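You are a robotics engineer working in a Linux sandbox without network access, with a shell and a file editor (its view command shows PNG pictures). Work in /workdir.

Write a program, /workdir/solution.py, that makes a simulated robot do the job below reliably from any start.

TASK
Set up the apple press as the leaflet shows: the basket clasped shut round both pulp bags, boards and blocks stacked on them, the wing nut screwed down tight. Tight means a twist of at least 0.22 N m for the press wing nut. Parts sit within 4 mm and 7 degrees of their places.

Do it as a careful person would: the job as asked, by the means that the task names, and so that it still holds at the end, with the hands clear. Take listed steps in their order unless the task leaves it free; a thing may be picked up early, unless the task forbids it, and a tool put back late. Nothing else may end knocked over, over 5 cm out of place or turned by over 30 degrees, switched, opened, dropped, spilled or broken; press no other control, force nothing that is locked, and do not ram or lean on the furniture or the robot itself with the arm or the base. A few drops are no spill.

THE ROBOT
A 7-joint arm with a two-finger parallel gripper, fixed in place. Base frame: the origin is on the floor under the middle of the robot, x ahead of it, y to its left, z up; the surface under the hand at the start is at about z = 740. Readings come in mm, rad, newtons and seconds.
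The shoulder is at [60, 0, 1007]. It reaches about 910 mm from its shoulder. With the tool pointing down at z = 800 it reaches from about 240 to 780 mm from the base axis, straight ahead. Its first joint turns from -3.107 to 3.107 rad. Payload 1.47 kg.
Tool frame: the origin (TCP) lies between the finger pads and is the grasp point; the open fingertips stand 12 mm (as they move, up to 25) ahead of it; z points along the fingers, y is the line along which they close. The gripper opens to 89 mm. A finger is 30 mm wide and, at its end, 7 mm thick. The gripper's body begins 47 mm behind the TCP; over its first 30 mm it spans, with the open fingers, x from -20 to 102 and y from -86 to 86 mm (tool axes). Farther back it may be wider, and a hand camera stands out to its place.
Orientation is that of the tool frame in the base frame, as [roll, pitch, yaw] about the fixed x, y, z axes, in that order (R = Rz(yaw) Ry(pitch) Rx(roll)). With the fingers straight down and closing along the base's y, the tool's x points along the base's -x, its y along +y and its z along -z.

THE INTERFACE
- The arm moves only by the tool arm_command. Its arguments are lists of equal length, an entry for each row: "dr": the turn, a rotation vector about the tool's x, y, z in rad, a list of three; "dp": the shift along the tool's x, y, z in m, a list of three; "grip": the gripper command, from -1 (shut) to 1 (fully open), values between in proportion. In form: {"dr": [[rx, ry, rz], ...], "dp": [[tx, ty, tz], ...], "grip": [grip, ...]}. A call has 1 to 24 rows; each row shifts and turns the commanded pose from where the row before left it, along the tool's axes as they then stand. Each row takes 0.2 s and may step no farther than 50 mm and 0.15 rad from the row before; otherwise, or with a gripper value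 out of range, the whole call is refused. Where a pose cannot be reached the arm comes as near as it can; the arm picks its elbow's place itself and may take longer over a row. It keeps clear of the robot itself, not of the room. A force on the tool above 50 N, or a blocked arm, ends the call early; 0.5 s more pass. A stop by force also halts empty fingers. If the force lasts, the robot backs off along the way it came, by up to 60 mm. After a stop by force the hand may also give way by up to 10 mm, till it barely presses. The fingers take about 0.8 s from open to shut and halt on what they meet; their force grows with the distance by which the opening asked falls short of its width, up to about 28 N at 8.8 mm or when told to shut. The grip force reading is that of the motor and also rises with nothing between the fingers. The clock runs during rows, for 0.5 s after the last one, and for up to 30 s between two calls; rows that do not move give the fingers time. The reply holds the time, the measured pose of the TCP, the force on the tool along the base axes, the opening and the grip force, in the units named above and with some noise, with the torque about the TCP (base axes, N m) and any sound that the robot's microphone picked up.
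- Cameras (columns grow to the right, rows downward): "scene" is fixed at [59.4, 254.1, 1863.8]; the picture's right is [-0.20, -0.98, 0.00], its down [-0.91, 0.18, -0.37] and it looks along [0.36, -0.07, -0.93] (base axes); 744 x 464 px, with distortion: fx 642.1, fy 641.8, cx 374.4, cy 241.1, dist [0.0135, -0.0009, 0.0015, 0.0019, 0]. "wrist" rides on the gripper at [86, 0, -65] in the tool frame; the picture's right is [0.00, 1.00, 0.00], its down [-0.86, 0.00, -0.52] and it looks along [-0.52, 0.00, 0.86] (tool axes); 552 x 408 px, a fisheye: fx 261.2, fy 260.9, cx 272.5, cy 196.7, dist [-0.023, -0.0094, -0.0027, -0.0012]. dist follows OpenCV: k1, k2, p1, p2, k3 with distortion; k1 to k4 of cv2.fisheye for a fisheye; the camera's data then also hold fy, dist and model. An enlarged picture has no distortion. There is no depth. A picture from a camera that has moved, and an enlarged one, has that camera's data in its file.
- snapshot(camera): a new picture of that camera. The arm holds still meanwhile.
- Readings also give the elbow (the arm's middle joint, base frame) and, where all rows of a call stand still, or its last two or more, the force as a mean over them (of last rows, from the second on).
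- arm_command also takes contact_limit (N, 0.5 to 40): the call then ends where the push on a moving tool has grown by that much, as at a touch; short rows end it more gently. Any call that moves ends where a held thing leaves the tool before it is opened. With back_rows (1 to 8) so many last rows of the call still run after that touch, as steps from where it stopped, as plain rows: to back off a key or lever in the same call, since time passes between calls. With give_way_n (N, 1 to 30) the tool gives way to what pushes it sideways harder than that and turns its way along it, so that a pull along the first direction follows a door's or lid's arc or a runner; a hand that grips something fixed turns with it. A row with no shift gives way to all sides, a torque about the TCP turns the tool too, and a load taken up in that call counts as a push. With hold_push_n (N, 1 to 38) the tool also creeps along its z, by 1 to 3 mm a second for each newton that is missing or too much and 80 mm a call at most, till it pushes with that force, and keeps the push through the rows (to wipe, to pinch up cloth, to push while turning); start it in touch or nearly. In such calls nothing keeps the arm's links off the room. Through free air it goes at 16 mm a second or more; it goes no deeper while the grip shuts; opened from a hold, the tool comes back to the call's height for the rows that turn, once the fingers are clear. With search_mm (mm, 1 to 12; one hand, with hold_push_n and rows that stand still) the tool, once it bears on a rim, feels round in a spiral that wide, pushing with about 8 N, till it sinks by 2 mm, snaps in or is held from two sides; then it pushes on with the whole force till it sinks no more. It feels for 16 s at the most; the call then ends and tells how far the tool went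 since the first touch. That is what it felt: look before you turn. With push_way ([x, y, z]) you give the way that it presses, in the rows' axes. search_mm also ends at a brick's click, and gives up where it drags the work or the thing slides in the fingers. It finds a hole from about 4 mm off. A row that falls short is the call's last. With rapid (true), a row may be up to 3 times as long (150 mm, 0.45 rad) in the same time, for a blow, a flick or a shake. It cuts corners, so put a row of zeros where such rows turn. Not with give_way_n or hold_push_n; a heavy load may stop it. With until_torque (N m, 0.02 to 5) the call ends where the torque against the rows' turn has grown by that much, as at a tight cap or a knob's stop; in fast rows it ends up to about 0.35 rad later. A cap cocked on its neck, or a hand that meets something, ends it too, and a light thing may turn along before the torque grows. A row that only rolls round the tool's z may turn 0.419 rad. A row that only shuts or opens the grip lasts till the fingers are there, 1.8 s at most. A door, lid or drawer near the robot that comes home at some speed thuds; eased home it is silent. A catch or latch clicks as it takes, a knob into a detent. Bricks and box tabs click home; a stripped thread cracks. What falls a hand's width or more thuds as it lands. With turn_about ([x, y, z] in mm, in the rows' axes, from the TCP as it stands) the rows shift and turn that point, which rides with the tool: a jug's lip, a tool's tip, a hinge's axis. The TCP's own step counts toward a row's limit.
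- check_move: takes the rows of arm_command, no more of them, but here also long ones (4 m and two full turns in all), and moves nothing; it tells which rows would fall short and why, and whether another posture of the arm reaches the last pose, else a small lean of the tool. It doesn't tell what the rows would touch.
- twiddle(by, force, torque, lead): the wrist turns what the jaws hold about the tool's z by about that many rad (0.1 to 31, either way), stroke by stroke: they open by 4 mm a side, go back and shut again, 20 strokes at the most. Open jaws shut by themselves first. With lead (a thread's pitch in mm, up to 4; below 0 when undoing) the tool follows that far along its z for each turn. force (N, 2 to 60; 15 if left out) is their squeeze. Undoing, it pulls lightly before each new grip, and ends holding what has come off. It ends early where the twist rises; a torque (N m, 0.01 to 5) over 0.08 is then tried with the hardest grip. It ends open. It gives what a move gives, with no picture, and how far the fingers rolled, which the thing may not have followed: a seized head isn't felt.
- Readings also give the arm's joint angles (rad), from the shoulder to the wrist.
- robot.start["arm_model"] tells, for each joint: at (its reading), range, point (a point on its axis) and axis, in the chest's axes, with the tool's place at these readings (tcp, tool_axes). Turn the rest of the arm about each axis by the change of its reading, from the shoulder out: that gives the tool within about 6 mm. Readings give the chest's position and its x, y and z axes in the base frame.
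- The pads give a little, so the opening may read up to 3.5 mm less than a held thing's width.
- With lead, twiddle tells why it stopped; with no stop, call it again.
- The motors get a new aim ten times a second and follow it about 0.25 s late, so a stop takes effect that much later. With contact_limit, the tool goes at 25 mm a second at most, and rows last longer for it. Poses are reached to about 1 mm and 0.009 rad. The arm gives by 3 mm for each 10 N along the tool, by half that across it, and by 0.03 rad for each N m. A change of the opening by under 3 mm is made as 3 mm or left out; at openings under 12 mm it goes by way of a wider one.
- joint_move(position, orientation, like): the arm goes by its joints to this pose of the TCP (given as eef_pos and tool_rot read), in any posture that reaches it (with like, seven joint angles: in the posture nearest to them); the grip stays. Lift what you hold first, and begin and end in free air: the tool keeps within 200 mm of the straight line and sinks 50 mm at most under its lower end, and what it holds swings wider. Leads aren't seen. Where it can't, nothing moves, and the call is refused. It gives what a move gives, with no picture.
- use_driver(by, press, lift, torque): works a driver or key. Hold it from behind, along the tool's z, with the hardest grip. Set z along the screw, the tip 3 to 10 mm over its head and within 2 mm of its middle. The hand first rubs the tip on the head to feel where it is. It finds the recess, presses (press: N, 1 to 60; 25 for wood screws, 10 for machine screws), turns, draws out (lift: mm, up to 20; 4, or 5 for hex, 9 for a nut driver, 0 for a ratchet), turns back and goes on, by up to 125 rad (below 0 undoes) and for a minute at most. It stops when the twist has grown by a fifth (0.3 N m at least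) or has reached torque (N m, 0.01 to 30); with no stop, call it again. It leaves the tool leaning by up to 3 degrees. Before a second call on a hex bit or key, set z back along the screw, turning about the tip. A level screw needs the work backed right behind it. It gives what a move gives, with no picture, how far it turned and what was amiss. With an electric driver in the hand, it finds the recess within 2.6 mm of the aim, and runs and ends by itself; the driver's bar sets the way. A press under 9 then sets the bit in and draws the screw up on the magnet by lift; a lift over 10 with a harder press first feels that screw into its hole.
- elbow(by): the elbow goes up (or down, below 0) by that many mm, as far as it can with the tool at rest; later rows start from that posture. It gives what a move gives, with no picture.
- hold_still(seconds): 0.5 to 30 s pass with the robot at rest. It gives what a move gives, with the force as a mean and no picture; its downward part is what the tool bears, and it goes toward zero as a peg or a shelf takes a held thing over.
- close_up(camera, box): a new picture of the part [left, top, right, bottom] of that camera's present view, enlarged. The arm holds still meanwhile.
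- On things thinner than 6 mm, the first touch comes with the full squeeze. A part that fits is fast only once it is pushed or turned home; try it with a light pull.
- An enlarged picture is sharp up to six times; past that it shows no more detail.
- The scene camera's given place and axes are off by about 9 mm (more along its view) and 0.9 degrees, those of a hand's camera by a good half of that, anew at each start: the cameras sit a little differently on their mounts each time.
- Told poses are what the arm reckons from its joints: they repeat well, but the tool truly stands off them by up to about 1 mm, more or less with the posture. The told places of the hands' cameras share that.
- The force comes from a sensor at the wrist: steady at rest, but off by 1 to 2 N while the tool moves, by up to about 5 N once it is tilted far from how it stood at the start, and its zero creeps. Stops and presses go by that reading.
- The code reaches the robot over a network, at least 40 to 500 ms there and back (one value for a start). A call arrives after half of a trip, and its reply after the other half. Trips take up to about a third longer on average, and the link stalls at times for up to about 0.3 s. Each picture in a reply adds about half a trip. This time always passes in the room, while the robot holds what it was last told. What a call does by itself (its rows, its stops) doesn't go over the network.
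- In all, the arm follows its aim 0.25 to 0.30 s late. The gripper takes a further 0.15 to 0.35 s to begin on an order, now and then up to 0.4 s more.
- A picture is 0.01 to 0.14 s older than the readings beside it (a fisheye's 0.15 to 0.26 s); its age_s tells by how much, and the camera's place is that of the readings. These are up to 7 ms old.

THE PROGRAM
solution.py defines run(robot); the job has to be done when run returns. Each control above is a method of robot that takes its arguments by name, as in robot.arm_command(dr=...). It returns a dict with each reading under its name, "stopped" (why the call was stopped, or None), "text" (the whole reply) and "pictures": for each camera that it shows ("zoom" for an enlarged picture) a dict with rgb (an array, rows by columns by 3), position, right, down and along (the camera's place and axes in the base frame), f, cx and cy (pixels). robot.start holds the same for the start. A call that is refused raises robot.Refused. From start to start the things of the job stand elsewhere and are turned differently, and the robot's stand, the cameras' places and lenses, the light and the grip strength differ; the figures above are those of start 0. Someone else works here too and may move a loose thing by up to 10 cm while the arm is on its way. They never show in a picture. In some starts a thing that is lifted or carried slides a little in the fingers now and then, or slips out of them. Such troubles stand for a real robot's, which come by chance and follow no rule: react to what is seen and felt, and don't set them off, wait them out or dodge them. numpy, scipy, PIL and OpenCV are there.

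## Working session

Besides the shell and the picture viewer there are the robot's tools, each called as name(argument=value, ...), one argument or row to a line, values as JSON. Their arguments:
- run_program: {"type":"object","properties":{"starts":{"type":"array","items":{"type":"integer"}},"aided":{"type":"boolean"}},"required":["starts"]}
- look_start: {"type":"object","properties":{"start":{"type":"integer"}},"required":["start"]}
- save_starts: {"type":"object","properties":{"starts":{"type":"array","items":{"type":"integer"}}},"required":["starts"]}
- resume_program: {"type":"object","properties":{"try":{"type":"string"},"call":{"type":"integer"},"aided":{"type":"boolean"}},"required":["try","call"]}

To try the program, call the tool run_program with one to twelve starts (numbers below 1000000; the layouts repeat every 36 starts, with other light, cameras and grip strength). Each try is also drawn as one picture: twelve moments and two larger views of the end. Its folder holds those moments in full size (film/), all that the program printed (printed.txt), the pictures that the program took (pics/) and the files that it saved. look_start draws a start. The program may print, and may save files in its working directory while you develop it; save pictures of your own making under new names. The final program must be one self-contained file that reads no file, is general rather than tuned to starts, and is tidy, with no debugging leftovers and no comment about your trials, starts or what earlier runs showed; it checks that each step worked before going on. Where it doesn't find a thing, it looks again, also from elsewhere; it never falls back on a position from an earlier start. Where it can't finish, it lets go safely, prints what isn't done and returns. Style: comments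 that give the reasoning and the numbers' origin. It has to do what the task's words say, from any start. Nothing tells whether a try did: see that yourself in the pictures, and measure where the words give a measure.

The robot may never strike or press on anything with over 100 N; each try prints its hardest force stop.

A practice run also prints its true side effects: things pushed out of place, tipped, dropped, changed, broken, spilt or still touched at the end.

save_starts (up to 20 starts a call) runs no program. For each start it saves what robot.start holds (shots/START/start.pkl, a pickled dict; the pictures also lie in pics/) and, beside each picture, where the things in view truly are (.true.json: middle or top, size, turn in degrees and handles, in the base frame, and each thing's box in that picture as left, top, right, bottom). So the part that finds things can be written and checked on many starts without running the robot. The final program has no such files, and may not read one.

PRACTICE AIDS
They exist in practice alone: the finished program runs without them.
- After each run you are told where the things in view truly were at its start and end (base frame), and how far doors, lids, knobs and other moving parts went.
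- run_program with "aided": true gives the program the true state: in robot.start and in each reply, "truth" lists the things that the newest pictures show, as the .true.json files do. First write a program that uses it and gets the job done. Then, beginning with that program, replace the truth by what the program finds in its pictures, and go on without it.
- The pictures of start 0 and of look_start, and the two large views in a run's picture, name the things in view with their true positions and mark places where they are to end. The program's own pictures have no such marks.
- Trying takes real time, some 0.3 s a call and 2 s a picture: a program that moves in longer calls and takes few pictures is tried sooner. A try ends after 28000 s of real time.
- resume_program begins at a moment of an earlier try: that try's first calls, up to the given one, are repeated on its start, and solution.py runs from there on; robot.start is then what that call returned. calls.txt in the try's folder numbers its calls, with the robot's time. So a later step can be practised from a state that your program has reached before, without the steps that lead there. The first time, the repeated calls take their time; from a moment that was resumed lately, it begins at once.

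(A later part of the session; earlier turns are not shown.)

```bash
cd /workdir; cat src/c_vision.py src/d_arm.py
```

```text
from a_geometry import *  # build: drop


# ---------------------------------------------------------------- pictures and model fitting

class View:
    """A picture of the hand camera with its lens and the camera pose that the robot told."""

    def __init__(self, picture):
        self.rgb = picture["rgb"]
        axes = np.array([picture["right"], picture["down"], picture["along"]]).T
        self.told = pose(picture["position"], Rotation.from_matrix(axes).as_matrix())
        self.f, self.fy = picture["f"], picture.get("fy", picture["f"])
        self.centre = np.array([picture["cx"], picture["cy"]])
        self.fisheye = picture["dist"] if picture.get("model") == "fisheye" else None
        self.covered = np.zeros(self.rgb.shape[:2], np.uint8)
        # Logarithms make edges equally strong in light and shade; the offset tames grain in the dark.
        log = np.log(cv2.GaussianBlur(self.rgb.astype(np.float32), (0, 0), 0.8) + 12)
        self.tones = np.dstack([log.mean(2), 2 * (log[..., 0] - log[..., 1]), 2 * (log[..., 2] - log[..., 1])])
        self.grain = np.median(norm(self.tones[::4, 2:] - self.tones[::4, :-2], axis=2)) / 2

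    def pixels(self, points):
        """Where points, given in the camera's frame, show in the picture."""
        if self.fisheye is None:
            scale = 1 / np.maximum(points[:, 2], 1e-3)
        else:
            r = np.maximum(np.hypot(points[:, 0], points[:, 1]), 1e-9)
            angle = np.arctan2(r, points[:, 2])
            bent = np.minimum(angle, 1.3) ** 2
            scale = angle * (1 + bent * np.polyval(self.fisheye[::-1], bent)) / r
        return points[:, :2] * scale[:, None] * (self.f, self.fy) + self.centre

    def holds(self, pixels, margin=4):
        """Which pixels lie in the picture and are not covered by the hand."""
        height, width = self.rgb.shape[:2]
        inside = ((pixels > margin) & (pixels < np.array([width, height]) - 1 - margin)).all(1)
        if self.fisheye is not None:
            # The fisheye's image circle ends a little over 1 rad off its axis.
            inside &= norm(pixels - self.centre, axis=1) < self.f
        column, row = pixels[inside].astype(int).T
        inside[inside] = self.covered[row, column] == 0
        return inside

    def silhouette(self, solids, T):
        """A mask of convex solids, given by their corners, at T in the camera's frame."""
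        mask = np.zeros(self.rgb.shape[:2], np.uint8)
        shares = np.linspace(0, 1, 12)[:, None, None, None]
        for corners in solids:
            if len(corners) <= 24:
                # Long edges bend in the fisheye or pass behind the camera, so points along them count too.
                corners = (shares * corners[:, None] + (1 - shares) * corners).reshape(-1, 3)
            points = apply(T, corners)
            pixels = self.pixels(points[points[:, 2] > 2]).clip(-4000, 4000)
            if len(pixels):
                cv2.fillConvexPoly(mask, cv2.convexHull(np.round(pixels).astype(np.int32)), 1)
        return mask


class Edges:
    """A shape's visible edge points in one view, and the picture's edge strength across each of them.

    T is the shape's pose in the camera's frame; screens are (shape, pose) pairs that may hide it;
    reach is how far to each side of an edge the picture is read, in mm.
    """

    def __init__(self, view, shape, T, screens, reach):
        seen, outline = shape.visible(inv(T)[:3, 3])
        at = apply(T, shape.points[seen])
        self.view = view
        pixels = view.pixels(at)
        along = view.pixels(apply(T, shape.points[seen] + 0.1 * shape.along[seen])) - pixels
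        scale = view.f / norm(at, axis=1)
        stretch = norm(along, axis=1) / (0.1 * scale)
        keep = view.holds(pixels) & (stretch > 0.2)
        for screen, U in screens:
            keep[keep] = ~screen.hides(inv(U)[:3, 3], apply(inv(U), at[keep]))
        seen, outline, self.pixels, self.scale = seen[keep], outline[keep], pixels[keep], scale[keep]
        # An edge counts by its length in the picture, and less still if it runs toward the camera.
        self.points, self.weight = shape.points[seen], shape.weight[seen] * self.scale * np.minimum(stretch[keep], 1) ** 2
        if not len(seen):
            return
        along = along[keep] / norm(along[keep], axis=1)[:, None]
        across = np.c_[-along[:, 1], along[:, 0]]
        outward = view.pixels(apply(T, self.points + 0.1 * (shape.side1 + shape.side2)[seen])) - self.pixels
        self.across = across * np.where((outward * across).sum(1) < 0, -1, 1)[:, None]
        self.span = int(np.ceil(max(3, reach * np.median(self.scale))))
        offsets = np.arange(-self.span - 2, self.span + 3)
        spots = self.pixels[:, None] + offsets[None, :, None] * self.across[:, None]
        left, middle, right = (cv2.remap(view.tones, (spots + aside * along[:, None]).astype(np.float32), None,
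                                         cv2.INTER_LINEAR, borderMode=cv2.BORDER_REPLICATE) for aside in (-2, 0, 2))
        profile = (left + middle + right) / 3
        drop = (profile[:, :-2] - profile[:, 2:]) / 2
        size = norm(drop, axis=2) + 1e-6
        # An edge of the picture that crosses the line also changes along it; at 27 degrees it counts half.
        askew = norm(left - right, axis=2)[:, 2:-2] / 4
        # An outline counts less where the step from the outside does not lead toward its material's colour.
        tone = shape.tone[seen, None]
        toward = (view.bare + tone - profile[:, 4:]) * (outline[:, None, None] & tone.any(2, keepdims=True))
        toward /= np.maximum(norm(toward, axis=2, keepdims=True), 0.35)
        agree = (drop[:, 1:-1] * toward).sum(2) / size[:, 1:-1]
        trust = np.clip(0.8 - 0.3 * norm(toward, axis=2) + agree, 0.1, 1)
        before, size, after = size[:, :-2], size[:, 1:-1], size[:, 2:]
        # Saturating at a few times the grain keeps one strong edge from outweighing many faint ones.
        self.strength = ((size >= before) & (size > after)) * trust * size ** 2 / (size ** 2 + (2 * askew) ** 2 + (2.5 * view.grain) ** 2)
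        self.size = size
        self.offset = offsets[2:-2] + np.clip(0.5 * (before - after) / np.minimum(before - 2 * size + after, -1e-9), -0.5, 0.5)

    def shifts(self, T):
        """How many pixels outward each point lies with the shape at T instead."""
        return ((self.view.pixels(apply(T, self.points)) - self.pixels) * self.across).sum(1)

    def nearest(self, width):
        """Offset in pixels and strength of the best edge within about width mm of each point."""
        width = np.maximum(width * self.scale, 1.0)[:, None]
        pull = self.strength * self.size ** 0.25 * np.exp(-0.5 * (self.offset / width) ** 2)
        best = np.arange(len(pull)), pull.argmax(1)
        return self.offset[best], self.strength[best]

    def support(self):
        """The weight of the points that lie on an edge of the picture, to half a millimetre or a pixel."""
        width = np.maximum(0.5 * self.scale, 1.0)[:, None]
        return self.weight @ (self.strength * np.exp(-0.5 * (self.offset / width) ** 2)).max(1)


class Fit:
    """Matches shapes to pictures by moving some parameters x, which start at 0.

    Each term is (view, shape, place, screens): place(x) is the shape's pose in that camera's frame.
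    spread tells how far each parameter may be off; reach how far that may move an edge, in mm.
    A random search over the edge strengths picks the right edges, then least squares settles on them.
    """

    def __init__(self, terms, spread, reach):
        self.terms, self.spread = terms, np.asarray(spread, float)
        self.x = np.zeros(len(spread))
        self.support, self.count = 0.0, 0.0
        self.error = self.spread.copy()
        for share in (1.0, 0.4) if reach > 3 else (1.0,):
            self._search(reach * share, share)
        for width in (0.9, 0.6, 0.5):
            self._settle(width)
        found = [edges for edges, _ in self._read(1.5)]
        if found:
            self.count = sum(edges.weight.sum() for edges in found)
            self.support = sum(edges.support() for edges in found) / self.count

    def _read(self, reach):
        """Each term's edges and how they move, in pixels per spread of each parameter."""
        read = []
        for view, shape, place, screens in self.terms:
            edges = Edges(view, shape, place(self.x), screens, reach)
            if len(edges.points):
                slopes = [edges.shifts(place(self.x + 0.01 * step)) * 100 for step in np.diag(self.spread)]
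                read.append((edges, np.array(slopes).T))
        return read

    def _search(self, reach, share):
        read = self._read(reach)
        if not read:
            return
        total = sum(edges.weight.sum() for edges, _ in read)
        chance = np.random.default_rng(0)
        size = len(self.x)
        best = np.zeros((1, size))
        for narrowing in (1, 0.6, 0.35, 0.2, 0.1):
            tries = np.r_[best, best[chance.integers(len(best), size=700)]
                          + share * narrowing * chance.normal(size=(700, size))]
            score = -0.004 * ((tries + self.x / self.spread) ** 2).sum(1)
            for edges, slopes in read:
                blur = max(0.8, 0.2 * reach * narrowing * np.median(edges.scale))
                steps = np.arange(-edges.span, edges.span + 1)
                bell = np.exp(-0.5 * ((steps[:, None] - steps) / blur) ** 2).astype(np.float32)
                gain = np.pad(np.minimum(edges.strength.astype(np.float32) @ bell, 1), ((0, 0), (1, 1)))
                column = np.clip(np.rint(tries @ slopes.T).astype(int) + edges.span + 1, 0, 2 * edges.span + 2)
                score += gain[np.arange(len(gain)), column] @ edges.weight / total
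            best = tries[np.argsort(-score)[:20]]
        self.x = self.x + best[0] * self.spread

    def _settle(self, width):
        slopes, misses, weights, widths = [], [], [], []
        for edges, slope in self._read(3 * width):
            offset, strength = edges.nearest(width)
            slopes.append(slope / edges.scale[:, None])
            misses.append(offset / edges.scale)
            weights.append(edges.weight * strength)
            widths.append(np.maximum(width, 1 / edges.scale))
        if not slopes:
            return
        slopes, misses, weights, widths = map(np.concatenate, (slopes, misses, weights, widths))
        step = np.zeros(len(self.x))
        for _ in range(5):
            # Neighbouring points err alike, so each counts as a measurement good to only 0.7 mm.
            weight = weights / (1 + ((misses - slopes @ step) / widths) ** 2) ** 2 / 0.7 ** 2
            normal = slopes.T @ (slopes * weight[:, None]) + np.eye(len(step))
            step = np.linalg.solve(normal, slopes.T @ (weight * misses) - self.x / self.spread)
        self.x = self.x + step * self.spread
        self.error = np.sqrt(np.diag(inv(normal))) * self.spread
from b_parts import *  # build: drop
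from c_vision import *  # build: drop


# ---------------------------------------------------------------- the arm

FULL_GAP = 88.8


def pointing(yaw, tilt=0.0):
    """A tool orientation with the camera's side toward yaw and the fingers tilted that way from straight down."""
    return (pose(turn=(0, 0, yaw)) @ pose(turn=(np.pi, 0, 0)) @ pose(turn=(0, tilt, 0)))[:3, :3]


def heading(T):
    """The yaw and tilt of a tool pose."""
    yaw = np.arctan2(T[0, 1], -T[1, 1])
    return yaw, np.arctan2(T[:2, 2] @ (np.cos(yaw), np.sin(yaw)), -T[2, 2])


class Reach:
    """Inverse kinematics from the robot's own description of its joints."""

    def __init__(self, start):
        model = start["arm_model"]
        chest = pose(start["chest position"], np.array(start["chest axes"]).T)
        self.at, self.range = np.array(model["at"]), np.array(model["range"])
        self.point, self.axis = apply(chest, model["point"]), np.array(model["axis"]) @ chest[:3, :3].T
        self.axis /= norm(self.axis, axis=1)[:, None]
        self.tool = chest @ pose(model["tcp"], Rotation.from_matrix(np.array(model["tool_axes"]).T).as_matrix())
        self.shoulder = self.point[0]

    def bearing(self, place):
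        return np.arctan2(place[1] - self.shoulder[1], place[0] - self.shoulder[0])

    def _forward(self, joints):
        T, axes, points = np.eye(4), [], []
        turns = Rotation.from_rotvec(self.axis * (joints - self.at)[:, None]).as_matrix()
        for point, axis, turn in zip(self.point, self.axis, turns):
            axes.append(T[:3, :3] @ axis)
            points.append(apply(T, point))
            T = T @ pose(point - turn @ point, turn)
        T = T @ self.tool
        # Places are scaled by 300 mm, the arm's link length, to weigh as much as turns.
        return T, np.r_[np.cross(axes, T[:3, 3] - np.array(points)).T / 300, np.array(axes).T]

    def slack(self, T):
        """How much of the arm's length is left: the wrist lies 247 mm behind the TCP and 76 mm aside,
        and upper arm and forearm stretch to 649 mm."""
        way = T[:3, 3] - 247 * T[:3, 2] - self.shoulder
        ahead = way @ T[:3, 2]
        return 649 - np.hypot(ahead, norm(way - ahead * T[:3, 2]) - 76)

    def joints(self, T, margin=0.12):
        """The elbow-up posture that reaches T with every joint that far inside its range, or None."""
        if self.slack(T) < 8:
            return None
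        bearing = self.bearing(T[:3, 3] - 247 * T[:3, 2])
        joints = np.array([bearing, 0.2, 0, 1.7, 0, 1.4, wrap(bearing - heading(T)[0])])
        for _ in range(40):
            now, slopes = self._forward(joints)
            miss = np.r_[(T[:3, 3] - now[:3, 3]) / 300, turn_of(T @ inv(now))]
            if norm(miss) < 0.002:
                inside = (joints > self.range[:, 0] + margin) & (joints < self.range[:, 1] - margin)
                return joints if inside.all() and joints[3] < 2.9 else None
            # Leaving the upper arm's roll at 0 keeps the elbow straight above the line to the wrist.
            slopes[:, 2] = 0
            step = slopes.T @ np.linalg.solve(slopes @ slopes.T + 1e-3 * np.eye(6), miss)
            joints += step * min(1, 0.5 / np.abs(step).max())
        return None


class Arm:
    """Moves the tool to poses in the base frame and keeps the latest readings.

    Rows count from the commanded pose, while the joints land on steps of about 1 mm and 0.009 rad.
    So the commanded pose is kept as aim; counting from the measured one would add two such errors.
    """

    def __init__(self, robot):
        self.robot, self.reach = robot, Reach(robot.start)
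        self.grip = 1.0
        self._read(robot.start)
        self.aim = self.T

    def _read(self, reply):
        self.T = pose(reply["eef_pos"], Rotation.from_euler("xyz", reply["tool_rot"]).as_matrix())
        self.gap, self.joints = reply["finger_gap"], np.array(reply["joint angles"])
        self.force, self.torque = np.array(reply.get("mean force", reply["ft_force"])), np.array(reply["ft_torque"])
        self.stopped = reply["stopped"]
        LOG("   ", reply["time"], self.T[:3, 3], "F", self.force, "T", self.torque * 100, "gap", self.gap, "q3,7", self.joints[[2, 6]], (self.stopped or "")[:80], {k: v for k, v in reply.items() if k not in KNOWN and not k.startswith("stopped")} or "")  # build: drop
        return self.stopped

    def _arrived(self, aim):
        """Keeps aim as the commanded pose, unless the tool was stopped or has been led elsewhere."""
        off = inv(aim) @ self.T
        astray = norm(off[:3, 3]) > 2 or norm(turn_of(off)) > 0.02
        self.aim = self.T if self.stopped or astray else aim

    def rows(self, moves, **options):
        """Runs rows, each a pose relative to the one before; returns why they were stopped, or None."""
        for k in range(0, len(moves), 24):
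            some = moves[k:k + 24]
            self._read(self.robot.arm_command(dr=[turn_of(move).tolist() for move in some],
                                              dp=[(move[:3, 3] / 1000).tolist() for move in some],
                                              grip=[self.grip] * len(some), **options))
            self._arrived(functools.reduce(np.matmul, some, self.aim))
            if self.stopped:
                break
        return self.stopped

    def go(self, *goals, step=30.0, turn=0.12, rest=1, **options):
        """Goes straight through the poses, at most step mm and turn rad a row, then rests for some rows."""
        path = [self.aim]
        for goal in goals:
            here = path[-1]
            count = int(max(norm(goal[:3, 3] - here[:3, 3]) / step, norm(turn_of(inv(here) @ goal)) / turn)) + 1
            path += [between(here, goal, (k + 1) / count) for k in range(count)]
        return self.rows([inv(a) @ b for a, b in zip(path, path[1:])] + [np.eye(4)] * rest, **options)

    def move(self, by, **options):
        return self.go(shifted(self.aim, by), **options)

    def rest(self, seconds=0.5):
        self._read(self.robot.hold_still(seconds=seconds))

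    def jaws(self, gap):
        """Opens to gap mm; 0 grips with full force. Returns the opening reached."""
        self.grip = float(np.clip(2 * gap / FULL_GAP - 1, -1, 1))
        self.rows([np.eye(4)] * 3)
        return self.gap

    def swing(self, T):
        """Goes by the joints to T in the elbow-up posture; returns whether it could."""
        joints = self.reach.joints(T, 0.02)
        if joints is None:
            return False
        angles = Rotation.from_matrix(T[:3, :3]).as_euler("xyz")
        try:
            self._read(self.robot.joint_move(position=T[:3, 3].tolist(), orientation=angles.tolist(), like=joints.tolist()))
        except self.robot.Refused as refusal:  # build: plain
            LOG("refused", refusal)  # build: drop
            return False
        self._arrived(T)
        return not self.stopped
```

```bash
cd /workdir; cat src/e_eyes.py src/f_find.py
```

```text
from d_arm import *  # build: drop


# ---------------------------------------------------------------- the hand camera

WOOD, IRON, BLACK, STEEL, BARE = range(5)
TABLE = 740.0


def ramp(value, none, full):
    return np.clip((value - none) / (full - none), 0, 1)


def table_colour(view, like=None):
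    """The usual tones of the table round the spot under a camera: of all that shows there, or all like that."""
    around = np.mgrid[-240:241:10, -240:241:10].reshape(2, -1).T + view.T[:2, 3]
    pixels = view.pixels(apply(inv(view.T), level(around[norm(around, axis=1) > 330], TABLE)))
    column, row = pixels[view.holds(pixels)].astype(int).T
    tones = view.tones[row, column]
    if like is not None:
        tones = tones[norm(tones[:, 1:] - like[1:], axis=1) < 0.15]
    return np.median(tones, axis=0) if len(tones) > 100 else like


def materials(view):
    """Per pixel, how far it looks like each material, judged against the bare table's tones."""
    light, red, blue = np.moveaxis(view.tones - view.bare, 2, 0)
    # In these units bags are 0.4 warmer than the table and wood 0.5 to 1; red paint is 0.8 redder or
    # more and the boards 0.5; the plate is 0.8 darker and, unlike a shadow, 0.35 cooler.
    warm, iron = red - blue, ramp(red, 0.55, 0.8)
    cool = ramp(warm, -0.08, -0.22)
    return np.dstack([ramp(warm, 0.12, 0.3) * (1 - iron), iron, ramp(light, -0.3, -0.55) * cool,
                      np.maximum(cool, ramp(light, 0.2, 0.35) * (warm < 0.15)) * (light > -0.4),
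                      ramp(np.abs(warm + 0.04), 0.3, 0.2)]).astype(np.float32)


def term(view, shape, place, screens=()):
    """A Fit term from poses in the base frame: place(x) for the shape, (shape, pose) pairs for the screens."""
    back = inv(view.T)
    return view, shape, lambda x: back @ place(x), [(other, back @ U) for other, U in screens]


def settle(views, shape, T, others=(), slide=4.0, twist=5.0, rise=0.01):
    """Fits a thing that rests on a level support, within about slide mm, twist degrees and rise mm: (pose, Fit)."""
    pivot = apply(T, shape.middle)

    def moved(x):
        return nudged(T, pivot, x[:3], (0, 0, rad(x[3])))

    fit = Fit([term(view, shape, moved, others) for view in views], [slide, slide, rise, twist],
              2.5 * max(slide, rad(twist) * shape.radius / 2))
    return moved(fit.x), fit


class Eyes:
    """Takes pictures with the hand camera and learns how it truly sits on its mount."""

    def __init__(self, robot, arm):
        self.robot, self.arm = robot, arm
        self.mount = inv(arm.T) @ View(robot.start["pictures"]["wrist"]).told
        self.nudge, self.bare, self.fingers = np.eye(4), None, []
        self.first = self._view(robot.start["pictures"]["wrist"])
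        self.bare = table_colour(self.first)

    def _view(self, picture):
        view = View(picture)
        view.tool, view.gap = view.told @ inv(self.mount), self.arm.gap
        view.number = KEEP(picture, view.gap)  # build: drop
        return self.frame(view)

    def frame(self, view):
        """Gives a view its true camera pose as far as known, a mask of what the hand covers, and its materials."""
        fingers, palm = jaws(view.gap)
        view.T = view.told @ self.nudge
        view.covered = cv2.dilate(view.silhouette(fingers + palm, inv(self.mount @ self.nudge)), np.ones((7, 7)))
        view.bare = self.bare if view.fisheye is None else table_colour(view, self.bare)
        view.materials = materials(view)
        return view

    def look(self):
        return self._view(self.robot.snapshot(camera="wrist")["pictures"]["wrist"])

    def zoom(self, points):
        """An enlarged picture of points in the base frame, with a border of 12 fisheye pixels."""
        size = np.array(self.first.rgb.shape[1::-1])
        pixels = self.first.pixels(apply(inv(self.arm.T @ self.mount @ self.nudge), points)).clip(0, size)
        # Nothing shows below the palm's edge.
        palm = self.first.pixels(apply(inv(self.mount @ self.nudge), [(25, 0, -47)]))[0, 1]
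        pixels[:, 1] = np.minimum(pixels[:, 1], palm)
        # Enlarging is sharp up to six times, that is down to a box of 92 pixels.
        half = np.clip(np.ptp(pixels, axis=0).max() / 2 + 12, 46, 180)
        middle = ((pixels.min(0) + pixels.max(0)) / 2).clip(half, size - half)
        return self._view(self.robot.close_up(camera="wrist", box=np.r_[middle - half, middle + half].astype(int).tolist())
                          ["pictures"]["zoom"])

    def facing(self, target, yaw, tilt, distance):
        """The tool pose that has the target in the middle of the picture, that far from the camera."""
        R = pointing(yaw, tilt)
        return pose(target - R @ apply(self.mount, (0, 0, distance)), R)

    def _finger_terms(self, nudge):
        return [(view, shape, lambda x: inv(self.mount @ nudge(x)), ()) for view, shape in self.fingers]

    def calibrate_on_fingers(self):
        """Finds the camera's place on the hand from the fingers at three openings."""
        for gap in (16, 44, FULL_GAP):
            fingers, palm = jaws(self.arm.jaws(gap))
            view = self.zoom(apply(self.arm.T, np.concatenate(fingers)))
            view.covered[:] = 0
            self.fingers.append((view, Shape([(layer, DARK) for layer in fingers], fillers=palm, step=1.5)))
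        # The mount is off by about 5 mm and half a degree; along the view it may be several times that.
        starts = [pose((0, 0, z)) for z in (-21, -14, -7, 0, 7, 14, 21)]
        fits = [Fit(self._finger_terms(lambda x: start @ pose(x[:3], x[3:])), [4, 4, 4, 0.006, 0.006, 0.006], 12)
                for start in starts]
        start, fit = max(zip(starts, fits), key=lambda entry: entry[1].support)
        self.nudge = start @ pose(fit.x[:3], fit.x[3:])
        LOG("fingers", self.nudge[:3, 3], turn_of(self.nudge) * 200, f"{fit.support:.2f}")  # build: drop

    def calibrate_on_pan(self, views, T):
        """Finds the camera's turn from views of the pan from several sides; returns the pan's pose and the Fit."""
        for share in (1.0, 0.3):
            nudge, start = self.nudge, T

            def turned(x):
                # Turning about the fingertips leaves what they have shown untouched.
                return nudge @ nudged(np.eye(4), apply(inv(self.mount @ nudge), 20 * UP), x[:3], x[3:6])

            def moved(x):
                return shifted(start, x[6:9]) @ flat(0, 0, 0, x[9])

            terms = [(view, SHAPE["pan"], lambda x, view=view: inv(view.told @ turned(x)) @ moved(x), ()) for view in views]
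            spread = share * np.array([0.6, 0.6, 1.5, 0.01, 0.01, 0.01, 3, 3, 2, 0.04])
            fit = Fit(terms + self._finger_terms(turned), spread, 10 * share)
            self.nudge, T = turned(fit.x), moved(fit.x)
        LOG("pan", self.nudge[:3, 3], turn_of(self.nudge) * 200, T[:3, 3], f"{np.degrees(yaw_of(T)):.1f} {fit.support:.2f}")  # build: drop
        return T, fit
from e_eyes import *  # build: drop


# ---------------------------------------------------------------- finding things

MATERIAL = dict(pan=IRON, basket=WOOD, bag=WOOD, holder=WOOD, board=WOOD, nut=IRON, plate=BLACK, block=WOOD, clasp=STEEL)
CELL = 2.5


class Thing:
    """Something on the table; a clasp also knows the holder that it stands in."""

    def __init__(self, kind, T, holder=None):
        self.kind, self.shape, self.T, self.holder = kind, SHAPE[kind], T, holder
        self.slots = [flat(x, 0, 4) for x in (-25, 25)]

    @property
    def middle(self):
        return apply(self.T, self.shape.middle)

    @property
    def bulk(self):
        return PAN_BULK if self.kind == "pan" else self.shape, self.T


def slices(shape, rest):
    """(height, mask) for cuts through a resting shape, near its top and foot if it is tall, round its middle."""
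    corners, middle = apply(rest, shape.corners), apply(rest, shape.middle)
    half = int(norm((corners - middle)[:, :2], axis=1).max() / CELL) + 5
    grid = np.mgrid[-half:half + 1, -half:half + 1].reshape(2, -1).T * CELL + middle[:2]
    heights = np.arange(corners[:, 2].min() + 1, corners[:, 2].max(), 2.0)
    masks = np.zeros((len(heights), len(grid)), np.float32)
    for mask, height in zip(masks, heights):
        points = apply(inv(rest), level(grid, height))
        for faces in shape.faces:
            mask[(points @ faces[:, :3].T + faces[:, 3]).max(1) < 0] = 1
    broad = np.flatnonzero(masks.sum(1) > 0.6 * masks.sum(1).max())
    ends = (broad[0], broad[-1]) if broad[-1] - broad[0] > 12 else (broad[-1],)
    return [(heights[k], masks[k].reshape(2 * half + 1, -1)) for k in ends]


class Chart:
    """What several views agree to lie over each cell of a patch of the table, at any height."""

    def __init__(self, views, table, low, high):
        self.views, self.table, self.low, self.high = views, table, np.array(low, float), high
        self.size = tuple(((np.array(high) - low) / CELL).astype(int))
        self.grid = np.indices(self.size).reshape(2, -1).T * CELL + self.low
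        self.layers, self.region = {}, np.ones(self.size, bool)

    def table_top(self):
        """The cells of the largest bare area, with the gaps that things on it leave filled in."""
        bare = cv2.morphologyEx((self.layer(0)[..., BARE] > 0.6).astype(np.uint8), cv2.MORPH_OPEN, np.ones((7, 7)))
        _, labels, stats, _ = cv2.connectedComponentsWithStats(bare)
        top = np.pad(labels == 1 + stats[1:, cv2.CC_STAT_AREA].argmax(), 50)
        # A closing by 110 mm spans the pan.
        grown = cv2.distanceTransform((~top).astype(np.uint8), cv2.DIST_L2, 5) < 110 / CELL
        return (cv2.distanceTransform(grown.astype(np.uint8), cv2.DIST_L2, 5) > 105 / CELL)[50:-50, 50:-50]

    def leave_out(self, pan, stands):
        """Leaves out the pan, and what lies under or behind the stands, where print and shadows mimic parts."""
        self.region &= (norm(self.grid - pan.T[:2, 3], axis=1) > 92).reshape(self.size)
        for stand in stands:
            local = apply(inv(stand.T), level(self.grid, self.table))[:, :2]
            behind = local[:, 1] > 0 if inv(stand.T)[1, 3] < 0 else local[:, 1] < 194
            self.region &= ~(behind & (np.abs(local[:, 0]) < 230)).reshape(self.size)

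    def layer(self, height):
        """The materials at that height over the table; steep, near views count most, since they see tops."""
        height = 5 * round(height / 5)
        if height not in self.layers:
            total, weights = 0, 1e-3
            for view in self.views:
                points = level(self.grid, self.table + height)
                pixels = view.pixels(apply(inv(view.T), points))
                steep = (view.T[2, 3] - points[:, 2]) / norm(points - view.T[:3, 3], axis=1)
                weight = (view.holds(pixels) * steep ** 6).reshape(*self.size, 1).astype(np.float32)
                column, row = np.rint(pixels).astype(int).clip(0, np.array(view.rgb.shape[1::-1]) - 1).T
                total = total + weight * view.materials[row, column].reshape(*self.size, -1)
                weights = weights + weight
            self.layers[height] = total / weights
        return self.layers[height]

    def candidates(self, kind, rest, count):
        """The best poses for a kind of thing: its material inside its outline, and not round it."""
        shape = PAN_BULK if kind == "pan" else SHAPE[kind]
        cuts, yaws = slices(shape, rest), range(0, 360, 8)
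        scores = np.zeros((len(yaws), *self.size), np.float32)
        for height, inside in cuts:
            ring = cv2.dilate(inside, cv2.getStructuringElement(cv2.MORPH_ELLIPSE, (7, 7))) - inside
            pattern = (inside / inside.sum() - 0.8 * ring / ring.sum()) / len(cuts)
            layer = self.layer(height)[..., MATERIAL[kind]].copy()
            for score, yaw in zip(scores, yaws):
                turned = cv2.warpAffine(pattern, cv2.getRotationMatrix2D((len(pattern) // 2,) * 2, yaw, 1), pattern.shape)
                score += cv2.filter2D(layer, -1, turned, borderType=cv2.BORDER_CONSTANT)
        best, found = scores.max(0), []
        peaks = np.argwhere((best == cv2.dilate(best, np.ones((9, 9)))) & (best > 0.25) & self.region)
        for i, j in sorted(peaks.tolist(), key=lambda peak: -best[peak[0], peak[1]])[:count]:
            turned = flat(0, 0, self.table, rad(yaws[scores[:, i, j].argmax()])) @ rest
            place = self.low + CELL * np.array([i, j]) - apply(turned, shape.middle)[:2]
            found.append(shifted(turned, (*place, 0)))
        return found


def contrast(thing, views, known):
    """The share of a thing's silhouette that shows its material, less the share of a rim round it."""
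    sums = np.zeros((2, 2))
    for view in views:
        inside = view.silhouette(thing.bulk[0].solids, inv(view.T) @ thing.T)
        width = 2 * int(np.ceil(6 * view.f / norm(thing.middle - view.T[:3, 3]))) + 1
        rim = cv2.dilate(inside, np.ones((width, width))) - cv2.dilate(inside, np.ones((3, 3)))
        for other in known:
            if norm(other.middle - thing.middle) < 250:
                rim[view.silhouette(other.bulk[0].solids, inv(view.T) @ other.T) > 0] = 0
        for total, mask in zip(sums, (inside, rim)):
            values = view.materials[mask > view.covered, MATERIAL[thing.kind]]
            total += values.sum(), len(values)
    return (sums[:, 0] / (sums[:, 1] + 1)) @ (1, -1)


def rate(thing, views, known, **play):
    """Settles a thing on the edges in the views and tells how well it matches: over 1 if true, under 0.8 if not."""
    thing.T, fit = settle(views, thing.shape, thing.T, [other.bulk for other in known], **play)
    thing.why = contrast(thing, views, known), fit.support  # build: drop
    return contrast(thing, views, known) + 0.7 * fit.support


def steepest(views, place, count):
    """The views that show a place most nearly from above."""
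    showing = [view for view in views if view.holds(view.pixels(apply(inv(view.T), [place])))[0]]
    return sorted(showing, key=lambda view: norm(view.T[:2, 3] - place[:2]))[:count]


def crowded(thing, others, depth):
    """Whether a thing would lie that deep in one of the others."""
    return (any(norm(thing.middle - other.middle) < 15 for other in others)
            or clearance(thing.shape, thing.T, [other.bulk for other in others]) < -depth)


def pick_out(chart, wanted, known):
    """Things whose colour and edges both match and that lie clear of the known ones and of each other.

    wanted holds (kind, how many, the poses in which it may rest) triples.
    """
    rated = []
    for kind, count, rests in wanted:
        for T in [T for rest in rests for T in chart.candidates(kind, rest, 20)]:
            thing = Thing(kind, T)
            views = steepest(chart.views, thing.middle, 3)
            if views and not crowded(thing, known, 8) and contrast(thing, views, known) > 0.25:
                rated.append((rate(thing, views, known), thing))
    found, left = [], {kind: count for kind, count, _ in wanted}
    for rating, thing in sorted(rated, key=lambda entry: -entry[0]):
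        if not crowded(thing, known + found, 3):
            LOG("  found" if left[thing.kind] and rating > 0.8 else "  passed", thing.kind, thing.middle, f"{np.degrees(yaw_of(thing.T)):.0f} lean {np.degrees(lean_of(thing.T)):.0f}", np.array(thing.why) * 100, round(rating, 2)) if rating > 0.65 else 0  # build: drop
            if left[thing.kind] and rating > 0.8:
                left[thing.kind] -= 1
                found.append(thing)
    return found


def line_maps(view, blur):
    """For eight directions, how much more the edges near each pixel run that way than any other."""
    dx, dy = (cv2.Sobel(view.tones, cv2.CV_32F, *order) / 8 for order in ((1, 0), (0, 1)))
    doubled = cv2.GaussianBlur(np.dstack([(dx * dx - dy * dy).sum(2), 2 * (dx * dy).sum(2)]), (0, 0), 1.5)
    size = norm(doubled, axis=2)
    # Saturating low lets the faint rim of a foot plate count as much as print.
    strength = size / (size + 0.01 ** 2) * view.holds(np.indices(size.shape)[::-1].reshape(2, -1).T, 8).reshape(size.shape)
    angle = np.arctan2(doubled[..., 1], doubled[..., 0])
    maps = np.array([strength * np.maximum(0, -np.cos(angle - k * np.pi / 4)) ** 4 for k in range(8)], np.float32)
    return np.array([cv2.GaussianBlur(one, (0, 0), blur) for one in maps - maps.mean(0)])


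def line_scores(views, maps, places, table):
    """For each (x, y, yaw) of a stand, how well the rims of its board and foot run along edges of the pictures."""
    rims = np.array([[(-210, 0, 2), (-210, 150, 264), (210, 150, 264), (210, 0, 2), (-210, 0, 2)],
                     [(-210, 0, 2), (-210, 194, 2), (210, 194, 2), (210, 0, 2), (-210, 0, 2)]], float)
    runs = np.diff(rims, axis=1).reshape(-1, 3)
    points = np.concatenate([rims[:, :-1].reshape(-1, 3) + share * runs for share in np.arange(0.1, 1, 0.16)])
    along = np.tile(runs / 200, (6, 1))
    cos, sin = np.cos(places[:, 2:]), np.sin(places[:, 2:])
    ends = [np.dstack([p[:, 0] * cos - p[:, 1] * sin + places[:, :1], p[:, 0] * sin + p[:, 1] * cos + places[:, 1:2],
                       p[:, 2] + table + 0 * cos]).reshape(-1, 3) for p in (points, points + along)]
    total = 0
    for view, lines in zip(views, maps):
        first, second = (view.pixels(apply(inv(view.T), end)) for end in ends)
        direction = np.rint(np.arctan2(*(second - first).T[::-1]) * 8 / np.pi).astype(int) % 8
        column, row = first.astype(int).clip(0, np.array(lines.shape[:0:-1]) - 1).T
        total = total + lines[direction, row, column] * view.holds(first)
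    return total.reshape(len(places), -1).mean(1)


def find_stands(chart, views):
    """The two leaflet stands, which have the table's colour and so are found by their long edges alone."""
    shape, chance, found = SHAPE["stand"], np.random.default_rng(0), []
    spots = chart.grid.reshape(*chart.size, 2)[::10, ::10][chart.region[::10, ::10]]
    spots = spots[norm(spots, axis=1) > 600]
    maps = {blur: [line_maps(view, blur) for view in views] for blur in (6, 4, 2.5, 1.5)}
    for _ in range(2):
        places = np.array([(*spot - apply(flat(0, 0, 0, yaw), shape.middle)[:2], yaw)
                           for spot in spots for yaw in rad(np.arange(0, 360, 6))])
        for blur, spread, keep in ((6, 0, 600), (4, 12, 300), (2.5, 6, 100), (1.5, 3, 16)):
            if spread:
                places = np.repeat(places, 20, axis=0)
                places += chance.normal(size=places.shape) * spread * np.array([1, 1, 0.005])
            scores = np.concatenate([line_scores(views, maps[blur], batch, chart.table)
                                     for batch in np.array_split(places, len(places) // 2000 + 1)])
            places = places[np.argsort(-scores)]
            # One survivor per neighbourhood keeps the candidates diverse.
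            places = places[np.sort(np.unique(np.round(places / (50, 50, 0.25)), axis=0, return_index=True)[1])[:keep]]
        T, fit = max((settle(views, shape, flat(x, y, chart.table, yaw), slide=4, twist=1.5) for x, y, yaw in places),
                     key=lambda entry: entry[1].support * np.sqrt(entry[1].count))
        LOG("  stand", T[:3, 3], f"{np.degrees(yaw_of(T)):.0f} {fit.support:.2f} {fit.count:.0f}")  # build: drop
        found.append(Thing("stand", T))
        # Two stands cannot overlap, and searching beside the first keeps it from crowding out the second.
        spots = spots[norm(spots - found[0].middle[:2], axis=1) > 380]
    return found


def turn_of_keys(views, T):
    """The pan's pose turned so that its keys lie where the views show least of the red floor."""
    keys = level(np.c_[np.r_[-72:-51:3, 54:73:3], np.zeros(14)], 47)

    def redness(U):
        pixels = [view.pixels(apply(inv(view.T) @ U, keys)) for view in views]
        return np.mean([view.tones[row, column, :2].sum() for view, some in zip(views, pixels)
                        for column, row in some[view.holds(some)].astype(int)])

    return min((T @ flat(0, 0, 0, yaw) for yaw in rad(np.arange(180))), key=redness)
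```

```bash
cd /workdir; cat src/g_plan.py src/h_scout.py
```

```text
from f_find import *  # build: drop


# ---------------------------------------------------------------- grasps and ways

Grasp = collections.namedtuple("Grasp", "cost T width opening")
Plan = collections.namedtuple("Plan", "cost grasp goal drop")

LET_GO = 6.0  # mm by which the jaws open to let go
LIFT = 30.0  # mm straight up after a grasp: a clasp stands 20 deep in its holder


def grasp(cost, tip, yaw, tilt, width, play):
    """A grasp in the part's frame, from where the middle of the fingertips is once they have closed."""
    R = pointing(yaw, tilt)
    return Grasp(cost, pose(tip - fingertip(width) * R[:, 2], R), width, min(width + 2 * play, FULL_GAP))


def corner_grasp(cost, corner, yaw, tilt, width, play):
    """A slanting grasp from where the middle of the pads' leading corner is, which is rounded by 4 mm."""
    return grasp(cost, corner + pointing(yaw, tilt) @ (-11 * np.sign(tilt), 0, 4), yaw, tilt, width, play)


def pad_below(x, z, tilt, top):
    """The x of a 1 mm grid of pad points that lie under top, for a fingertip at x, z tilted toward +x."""
    across, up = np.meshgrid(np.arange(-14.5, 15), np.arange(1.5, 38))
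    low = z + across * np.sin(tilt) + up * np.cos(tilt) < top
    return (x + across * np.cos(tilt) - up * np.sin(tilt))[low]


@functools.cache
def grasps(kind):
    """The ways to hold a part. They tilt only within the fingers' plane, and cost more the less pad bears."""
    top, found = HEIGHT[kind], []
    tilts = rad([0, 8, -8, 15, -15, 22, -22, 30, -30, 38, -38, 45, -45, 52, -52, 60, -60])
    for side, tilt in itertools.product((1, -1), tilts):
        yaw, lowest, toward = (1 - side) * np.pi / 2, 15 * abs(np.sin(tilt)), side * np.sign(tilt)
        if kind == "basket":
            for off in rad([0, 21, -21, 42, -42]):
                tip = (-58 * np.sin(off), 58 * np.cos(off), top - 20)
                found.append(grasp(2 * off ** 2, tip, yaw + off, tilt, 10, 8))
        elif kind in ("bag", "board"):
            # The inner finger has to pass beside the spindle, so the grip is off the middle.
            r, depths, enough = (52, (14, 19), 380) if kind == "bag" else (53.2, (6, 8, 10), 210)
            for x, depth in itertools.product((-34, -29, -25, -21, 0, 21, 25, 29, 34), depths):
                touch = pad_below(x, top - depth, side * tilt, top)
                near = np.abs(touch).min()
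                width = np.sqrt(r ** 2 - near ** 2) - 8
                weak = (near / 14) ** 2 + 6 * max(0, 1 - (np.abs(touch) < 48).sum() / enough)
                found.append(grasp(weak, (x, 8 + width / 2, top - depth), yaw, tilt, width, 7))
        elif kind == "block":
            for x, height in itertools.product((-30, -26, 0, 26, 30), (8, 11, 13)):
                found.append(grasp((x / 40) ** 2 + height / 12, (x, 0, max(height, lowest + 2)), yaw, tilt, 24, 7))
        elif kind == "clasp":
            # By its edges, so that the camera sees both prongs. A corner grasp also takes it where it lies.
            if abs(tilt) < rad(25):
                found.append(grasp(0, (0, 0, top - 10), yaw, tilt, 20, 7))
            else:
                found.append(corner_grasp(3, (-2.5 * toward, 0, 38), yaw, tilt, 20, 7))
        elif kind == "plate" and abs(tilt) < rad(35) and side > 0:
            found += [grasp(4 * tilt ** 2, (0, 0, 6.5 + lowest), rad(a), tilt, 27.6, 7) for a in range(0, 360, 30)]
        elif kind == "nut" and abs(tilt) < rad(35):
            found.append(grasp(4 * tilt ** 2, (0, 0, max(7, lowest + 2)), yaw, tilt, 31, 7))
    return found


@functools.cache
def slanting_grasps(kind):
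    """Grasps with the jaws out of level, which hold only by edges but reach farther, to fetch a part nearer."""
    found = []
    for g, roll in itertools.product(grasps(kind), rad([8, -8, 16, -16, 24, -24])):
        tip = apply(g.T, fingertip(g.width) * UP)
        # The higher fingertip must still lie well under the part's top.
        if g.cost < 1.5 and tip[2] + (g.width / 2 + 7) * abs(np.sin(roll)) < HEIGHT[kind] - 5:
            T = nudged(g.T, tip, np.zeros(3), roll * np.cross(g.T[:3, 1], UP))
            found.append(Grasp(g.cost + 20 * roll ** 2, T, g.width + 14 * abs(roll), g.opening + 30 * abs(roll)))
    return found


def drop_for(g, goal, fixed, most):
    """How far above its goal a part has to be let go for the opening hand to keep 2 mm clear, or None."""
    def clear(drop):
        T = shifted(goal @ g.T, drop * UP)
        return all(clearance(hand(round(gap)), T, fixed, 2) >= 2 for gap in (g.width, g.width + LET_GO))

    if clear(0):
        return 0.0
    if not clear(most):
        return None
    low, high = 0.0, most
    while high - low > 1:
        low, high = (low, (low + high) / 2) if clear((low + high) / 2) else ((low + high) / 2, high)
    return high


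class Planner:
    """Finds grasps and ways among obstacles, given as (shape, pose) pairs, that the arm can follow."""

    def __init__(self, reach, table, obstacles):
        self.reach, self.table, self.obstacles = reach, table, obstacles
        # A map of heights in 5 mm cells, with everything grown sideways by two cells.
        top = np.full((520, 520), table, np.float32)
        for shape, T in obstacles:
            points = apply(T, shape.skin)
            np.maximum.at(top, self._cells(points), points[:, 2])
        self.top = cv2.dilate(top, cv2.getStructuringElement(cv2.MORPH_ELLIPSE, (5, 5)))

    @staticmethod
    def _cells(points):
        cells = (points[..., :2] / 5 + 260).astype(int).clip(0, 519)
        return cells[..., 0], cells[..., 1]

    def headroom(self, T, body):
        """How far the points of body, in the frame T, are above whatever lies under them."""
        points = apply(T, body)
        return (points[:, 2] - self.top[self._cells(points)]).min()

    def within_reach(self, T, lift=lambda T: 0):
        """T, raised by lift(T) and drawn in toward the shoulder as far as the arm needs; or None."""
        bearing = self.reach.bearing(T[:3, 3])
        for inward in range(0, 300, 10):
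            U = shifted(T, -inward * np.array([np.cos(bearing), np.sin(bearing), 0]))
            U = shifted(U, lift(U) * UP)
            if self.reach.slack(U) > 12 and self.reach.joints(U, 0.05) is not None:
                return U
        return None

    def perch(self, T, gap, height):
        """A pose in reach near T with the hand at least that high over the table and clear of all; or None."""
        body = hand(round(gap)).skin
        return self.within_reach(T, lambda U: max(0, 25 - self.headroom(U, body), self.table + height - apply(U, body)[:, 2].min()))

    def _strain(self, T, leeway):
        """A cost for holding the tool at T, or None if that or the pose leeway from it is out of reach."""
        if T[2, 2] > -0.47 or abs(T[2, 1]) > 0.45:
            return None
        joints = self.reach.joints(T)
        if joints is None or self.reach.joints(shifted(T, leeway)) is None:
            return None
        # A hand that leans back from its camera sees the work from above, which is better. It also
        # costs to stretch the arm, to straighten the wrist and to turn it near its end.
        tilt = heading(T)[1]
        return (tilt ** 2 * (1 if tilt > 0 else 3) + max(0, 40 - self.reach.slack(T)) / 15
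                + max(0, 0.3 - abs(joints[5])) * 6 + max(0, abs(joints[6]) - 2.4) * 2)

    def plan(self, thing, choice, goals, leeway, fixed, most_drop):
        """The best Plan to take a thing by a grasp of the choice and lower it to one of the goals, or None.

        It must also be able to hover leeway off the goal, among the fixed obstacles there.
        """
        best, options = None, []
        for g in choice:
            take = thing.T @ g.T
            if apply(take, hand(round(g.width)).corners)[:, 2].min() > self.table - 1:
                strain = self._strain(take, LIFT * UP)
                if strain is not None:
                    options.append((g.cost + strain, g, take))
        for cost, g, take in sorted(options, key=lambda option: option[0]):
            if best and cost >= best.cost:
                break
            room = min(clearance(hand(round(gap)), shifted(take, up * UP), self.obstacles, 12)
                       for gap, up in ((g.width, 0), (g.opening, 0), (g.opening, 20), (g.opening, 45)))
            for goal in goals if room > 2.5 else ():
                strain = self._strain(goal @ g.T, leeway)
                if strain is None or best and cost + 12 / room + strain >= best.cost + 1:
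                    continue
                drop = drop_for(g, goal, fixed, most_drop)
                if drop is not None:
                    total = cost + 12 / room - 1 + strain + 0.08 * drop
                    if best is None or total < best.cost:
                        best = Plan(total, g, goal, drop)
        return best

    def route(self, start, end, body, margin, height):
        """Poses about 20 mm apart from start to end, as low and short as can be, or None.

        The points of body keep margin over all obstacles and height over the table. The way leaves and
        arrives straight up and down where it has to. Low ways keep a fall short if a part slips out.
        """
        joints = [self.reach.joints(T, 0.02) for T in (start, end)]
        if joints[0] is None or joints[1] is None:
            return None
        # The wrist cannot turn round and round, so its angles at both ends tell which way to turn.
        change = joints[1] - joints[0]
        spin = change[0] - change[6] + wrap(heading(end)[0] - heading(start)[0] - change[0] + change[6])
        unspun = flat(0, 0, 0, -spin) @ end
        first, last = start[:2, 3], end[:2, 3]
        bends = [(first + last) / 2]
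        if norm(last - first) > 100:
            bends += [*arc(90, n=6, at=first)[1:], *arc(130, n=10, at=last)[1:], *arc(220, n=10, at=last)[1:]]
        ways = []
        for bend in bends:
            legs = norm(bend - first), norm(last - bend)
            count = int(max(sum(legs) / 20, abs(spin) / 0.12, norm(turn_of(inv(start) @ unspun)) / 0.12)) + 1
            way = []
            for share in np.linspace(0, 1, count + 1):
                T = flat(0, 0, 0, share * spin) @ between(start, unspun, share)
                T[:2, 3] = [np.interp(share * sum(legs), np.cumsum([0, *legs]), xs) for xs in zip(first, bend, last)]
                low = apply(T, body)[:, 2].min() - self.table
                way.append(shifted(T, max(margin - self.headroom(T, body), height - low) * UP))
            # Rising a step early and sinking a step late clears what lies between two poses.
            heights = np.array([T[2, 3] for T in way])
            heights = np.pad(heights, 1, "edge")[np.arange(count + 1)[:, None] + (0, 1, 2)].max(1)
            heights[[0, -1]] = np.maximum(heights[[0, -1]], (start[2, 3], end[2, 3]))
            for T, z in zip(way, heights):
                T[2, 3] = z
            length = sum(legs) + np.abs(np.diff([start[2, 3], *heights, end[2, 3]])).sum() / 2
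            ways.append((length * (heights.mean() - min(start[2, 3], end[2, 3]) + 120), way))
        for _, way in sorted(ways, key=lambda entry: entry[0]):
            if all(self.reach.slack(T) > 8 for T in way) and all(self.reach.joints(T, 0.02) is not None for T in way):
                return [*way, end]
        return None
from g_plan import *  # build: drop


# ---------------------------------------------------------------- knowing where things are

COUNTS = dict(basket=2, bag=2, holder=1, board=2, nut=1, plate=1, block=4)
ALOFT = 280.0  # a height over the table that clears the spindle (215 mm) and the stands (264 mm)


class Unfinished(Exception):
    """The job cannot go on."""


class Lost(Exception):
    """A thing is not where it was thought to be."""

    def __init__(self, thing):
        self.thing = thing


class Scout:
    """Keeps track of the stands, the loose parts, and the press with the parts that already sit in it."""

    def __init__(self, robot):
        self.arm = Arm(robot)
        self.eyes, self.reach = Eyes(robot, self.arm), self.arm.reach
        self.table, self.home, self.ground = TABLE, None, None
        self.stands, self.loose, self.press = [], [], []

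    @property
    def pan(self):
        return self.press[0]

    def others(self, but=None):
        return [other for other in self.stands + self.loose + self.press if other is not but]

    def planner(self, but=None):
        return Planner(self.reach, self.table, [other.bulk for other in self.others(but)])

    def solids(self, but=None):
        """All things as (shape, pose) pairs, with the pan as the hollow thing that it is."""
        return [(other.shape, other.T) for other in self.others(but)]

    def travel(self, T, height=ALOFT):
        """Brings the empty hand to T, at least that high over the table on the way."""
        way = self.planner().route(self.arm.aim, T, hand(round(self.arm.gap)).skin, 25, height)
        if way is None or self.arm.go(*way, step=45, turn=0.14, rest=2):
            raise Unfinished("the hand found no free way")

    def outlook(self, bearing, r, tilt):
        """A pose 360 mm over the table, well above the stands, with the camera on the far side."""
        return pose((*self.reach.shoulder[:2] + r * np.array([np.cos(bearing), np.sin(bearing)]), TABLE + 360),
                    pointing(bearing, tilt))

    def sweep(self, bearings):
        """Fisheye views by turns of the near and the far part of the table."""
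        views = []
        for bearing, (r, tilt) in zip(rad(bearings), itertools.cycle([(350, 0.55), (510, 0.8)])):
            self.travel(self.outlook(bearing, r, tilt))
            views.append(self.eyes.look())
        return views

    def circle(self, place, sides):
        """Brings the camera to face a place from each of the sides that is in reach, pausing at each."""
        planner = self.planner()
        for side in sides:
            poses = [self.eyes.facing(place, self.reach.bearing(place) + side, tilt, 360) for tilt in (0, 0.15, 0.3, 0.45)]
            T = planner.perch(next((T for T in poses if self.reach.slack(T) > 20), poses[-1]), self.arm.gap, ALOFT)
            if T is not None:
                self.travel(T)
                yield

    def chart(self, views):
        """A Chart of the views; the first one also finds the table's outline."""
        if self.ground is None:
            spots = np.array([view.T[:2, 3] for view in views])
            chart = Chart(views, self.table, spots.min(0) - 430, spots.max(0) + 430)
            self.ground = chart.low, chart.high, chart.table_top()
        low, high, top = self.ground
        chart = Chart(views, self.table, low, high)
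        chart.region = top.copy()
        return chart

    def learn_pan(self, views):
        """Finds the pan and views it from four sides, which also tells the table's height and the camera's turn."""
        pans = pick_out(self.chart(views), [("pan", 1, [np.eye(4)])], self.stands)
        if not pans:
            raise Unfinished("the pan was not found")
        T = pans[0].T
        self.press = pans
        views = [self.eyes.zoom(apply(T, SHAPE["pan"].corners)) for _ in self.circle(apply(T, 70 * UP), (-2.3, -0.8, 0.8, 2.3))]
        T, fit = self.eyes.calibrate_on_pan(views, turn_of_keys(views, settle(views, SHAPE["pan"], T, twist=0.1)[0]))
        if len(views) < 3 or fit.support < 0.4:
            raise Unfinished("the pan could not be measured")
        self.pan.T, self.home, self.table = T, T, T[2, 3]

    def missing(self):
        found = collections.Counter(thing.kind for thing in self.others())
        return {kind: count - found[kind] for kind, count in COUNTS.items() if count > found[kind]}

    def gather(self, views):
        """Adds the missing parts that the views show."""
        chart = self.chart(views)
        chart.leave_out(self.pan, self.stands)
        found = pick_out(chart, [(kind, count, [np.eye(4)]) for kind, count in self.missing().items()], self.others())
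        self.loose += found
        for holder in (thing for thing in found if thing.kind == "holder"):
            self.loose += [Thing("clasp", holder.T @ slot, holder) for slot in holder.slots]

    def survey(self):
        self.eyes.calibrate_on_fingers()
        # The arm starts with its elbow aside and its camera toward itself; all plans assume the elbow up.
        if not any(self.arm.swing(self.outlook(bearing, r, 0.3)) for r in (470, 540, 400) for bearing in (0, 0.4, -0.4)):
            raise Unfinished("the arm could not raise its elbow")
        views = self.sweep(np.linspace(-42, 94, 9))
        self.learn_pan(views)
        views = [self.eyes.frame(view) for view in views]
        self.stands = find_stands(self.chart(views), views[1::2])
        self.gather(views)

    def forget(self, thing):
        self.loose = [other for other in self.loose if thing not in (other, other.holder)]

    def search(self, place):
        """Looks round a place from three sides, and brings what is known of the things there up to date."""
        views = [self.eyes.look() for _ in self.circle(place, (-1.2, 0, 1.2))]
        if self.press_support(views) < 0.2:
            self.learn_pan(views)
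        for thing in [thing for thing in self.loose if not thing.holder and norm(thing.middle - place) < 170]:
            if rate(thing, views, self.others(thing), slide=2, twist=2) < 0.8:
                self.forget(thing)
        self.gather(views)

    def sight(self, thing, view, slide):
        """Measures a loose part, or the holder that it stands in."""
        seen = thing.holder or thing
        before = seen.T
        rating = rate(seen, [view], self.others(seen), slide=slide, twist=slide)
        LOG("sight", seen.kind, seen.middle, seen.middle - apply(before, seen.shape.middle), np.array(seen.why) * 100, round(rating, 2)); TRUE(self, seen, view)  # build: drop
        for rider in self.loose:
            if rider.holder is seen:
                rider.T = seen.T @ inv(before) @ rider.T
        if rating < 0.85:
            raise Lost(seen)

    def fit_press(self, views, screens, kinds=("pan", "basket", "board", "block")):
        """Fits the pan and the parts in it as one body; returns the pan's pose and the Fit.

        Its height and turn were measured from four sides and only a little is left to them, while the
        arm's own error shifts it by a millimetre or so from one posture to the next.
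        """
        start = shifted(self.home, (self.pan.T - self.home)[:3, 3] * (1, 1, 0))

        def moved(x):
            return shifted(start, x[:3]) @ flat(0, 0, 0, x[3])

        terms = [term(view, part.shape, lambda x, U=inv(self.pan.T) @ part.T: moved(x) @ U,
                      screens + [(other.shape, other.T) for other in self.press if other is not part])
                 for view in views for part in self.press if part.kind in kinds]
        fit = Fit(terms, [1.5, 1.5, 0.5, 0.002], 5)
        LOG("  press", moved(fit.x)[:3, 3], fit.x * (1, 1, 1, 57), f"{fit.support:.2f} n{fit.count:.0f}")  # build: drop
        return moved(fit.x), fit

    def press_support(self, views, but=None):
        """How well the views show the press in its place; 1 if too little of that place shows to tell."""
        fit = self.fit_press(views, [other.bulk for other in self.loose + self.stands])[1]
        return fit.support if fit.count > 60 else 1.0

    def find_press(self, view, thing, **options):
        """Moves the press to where a picture shows it, which also shows the part in hand."""
        T, fit = self.fit_press([view], [(thing.shape, thing.T)], **options)
        if fit.support < 0.2:
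            raise Lost(self.pan)
        change = T @ inv(self.pan.T)
        for part in self.press:
            part.T = change @ part.T
```

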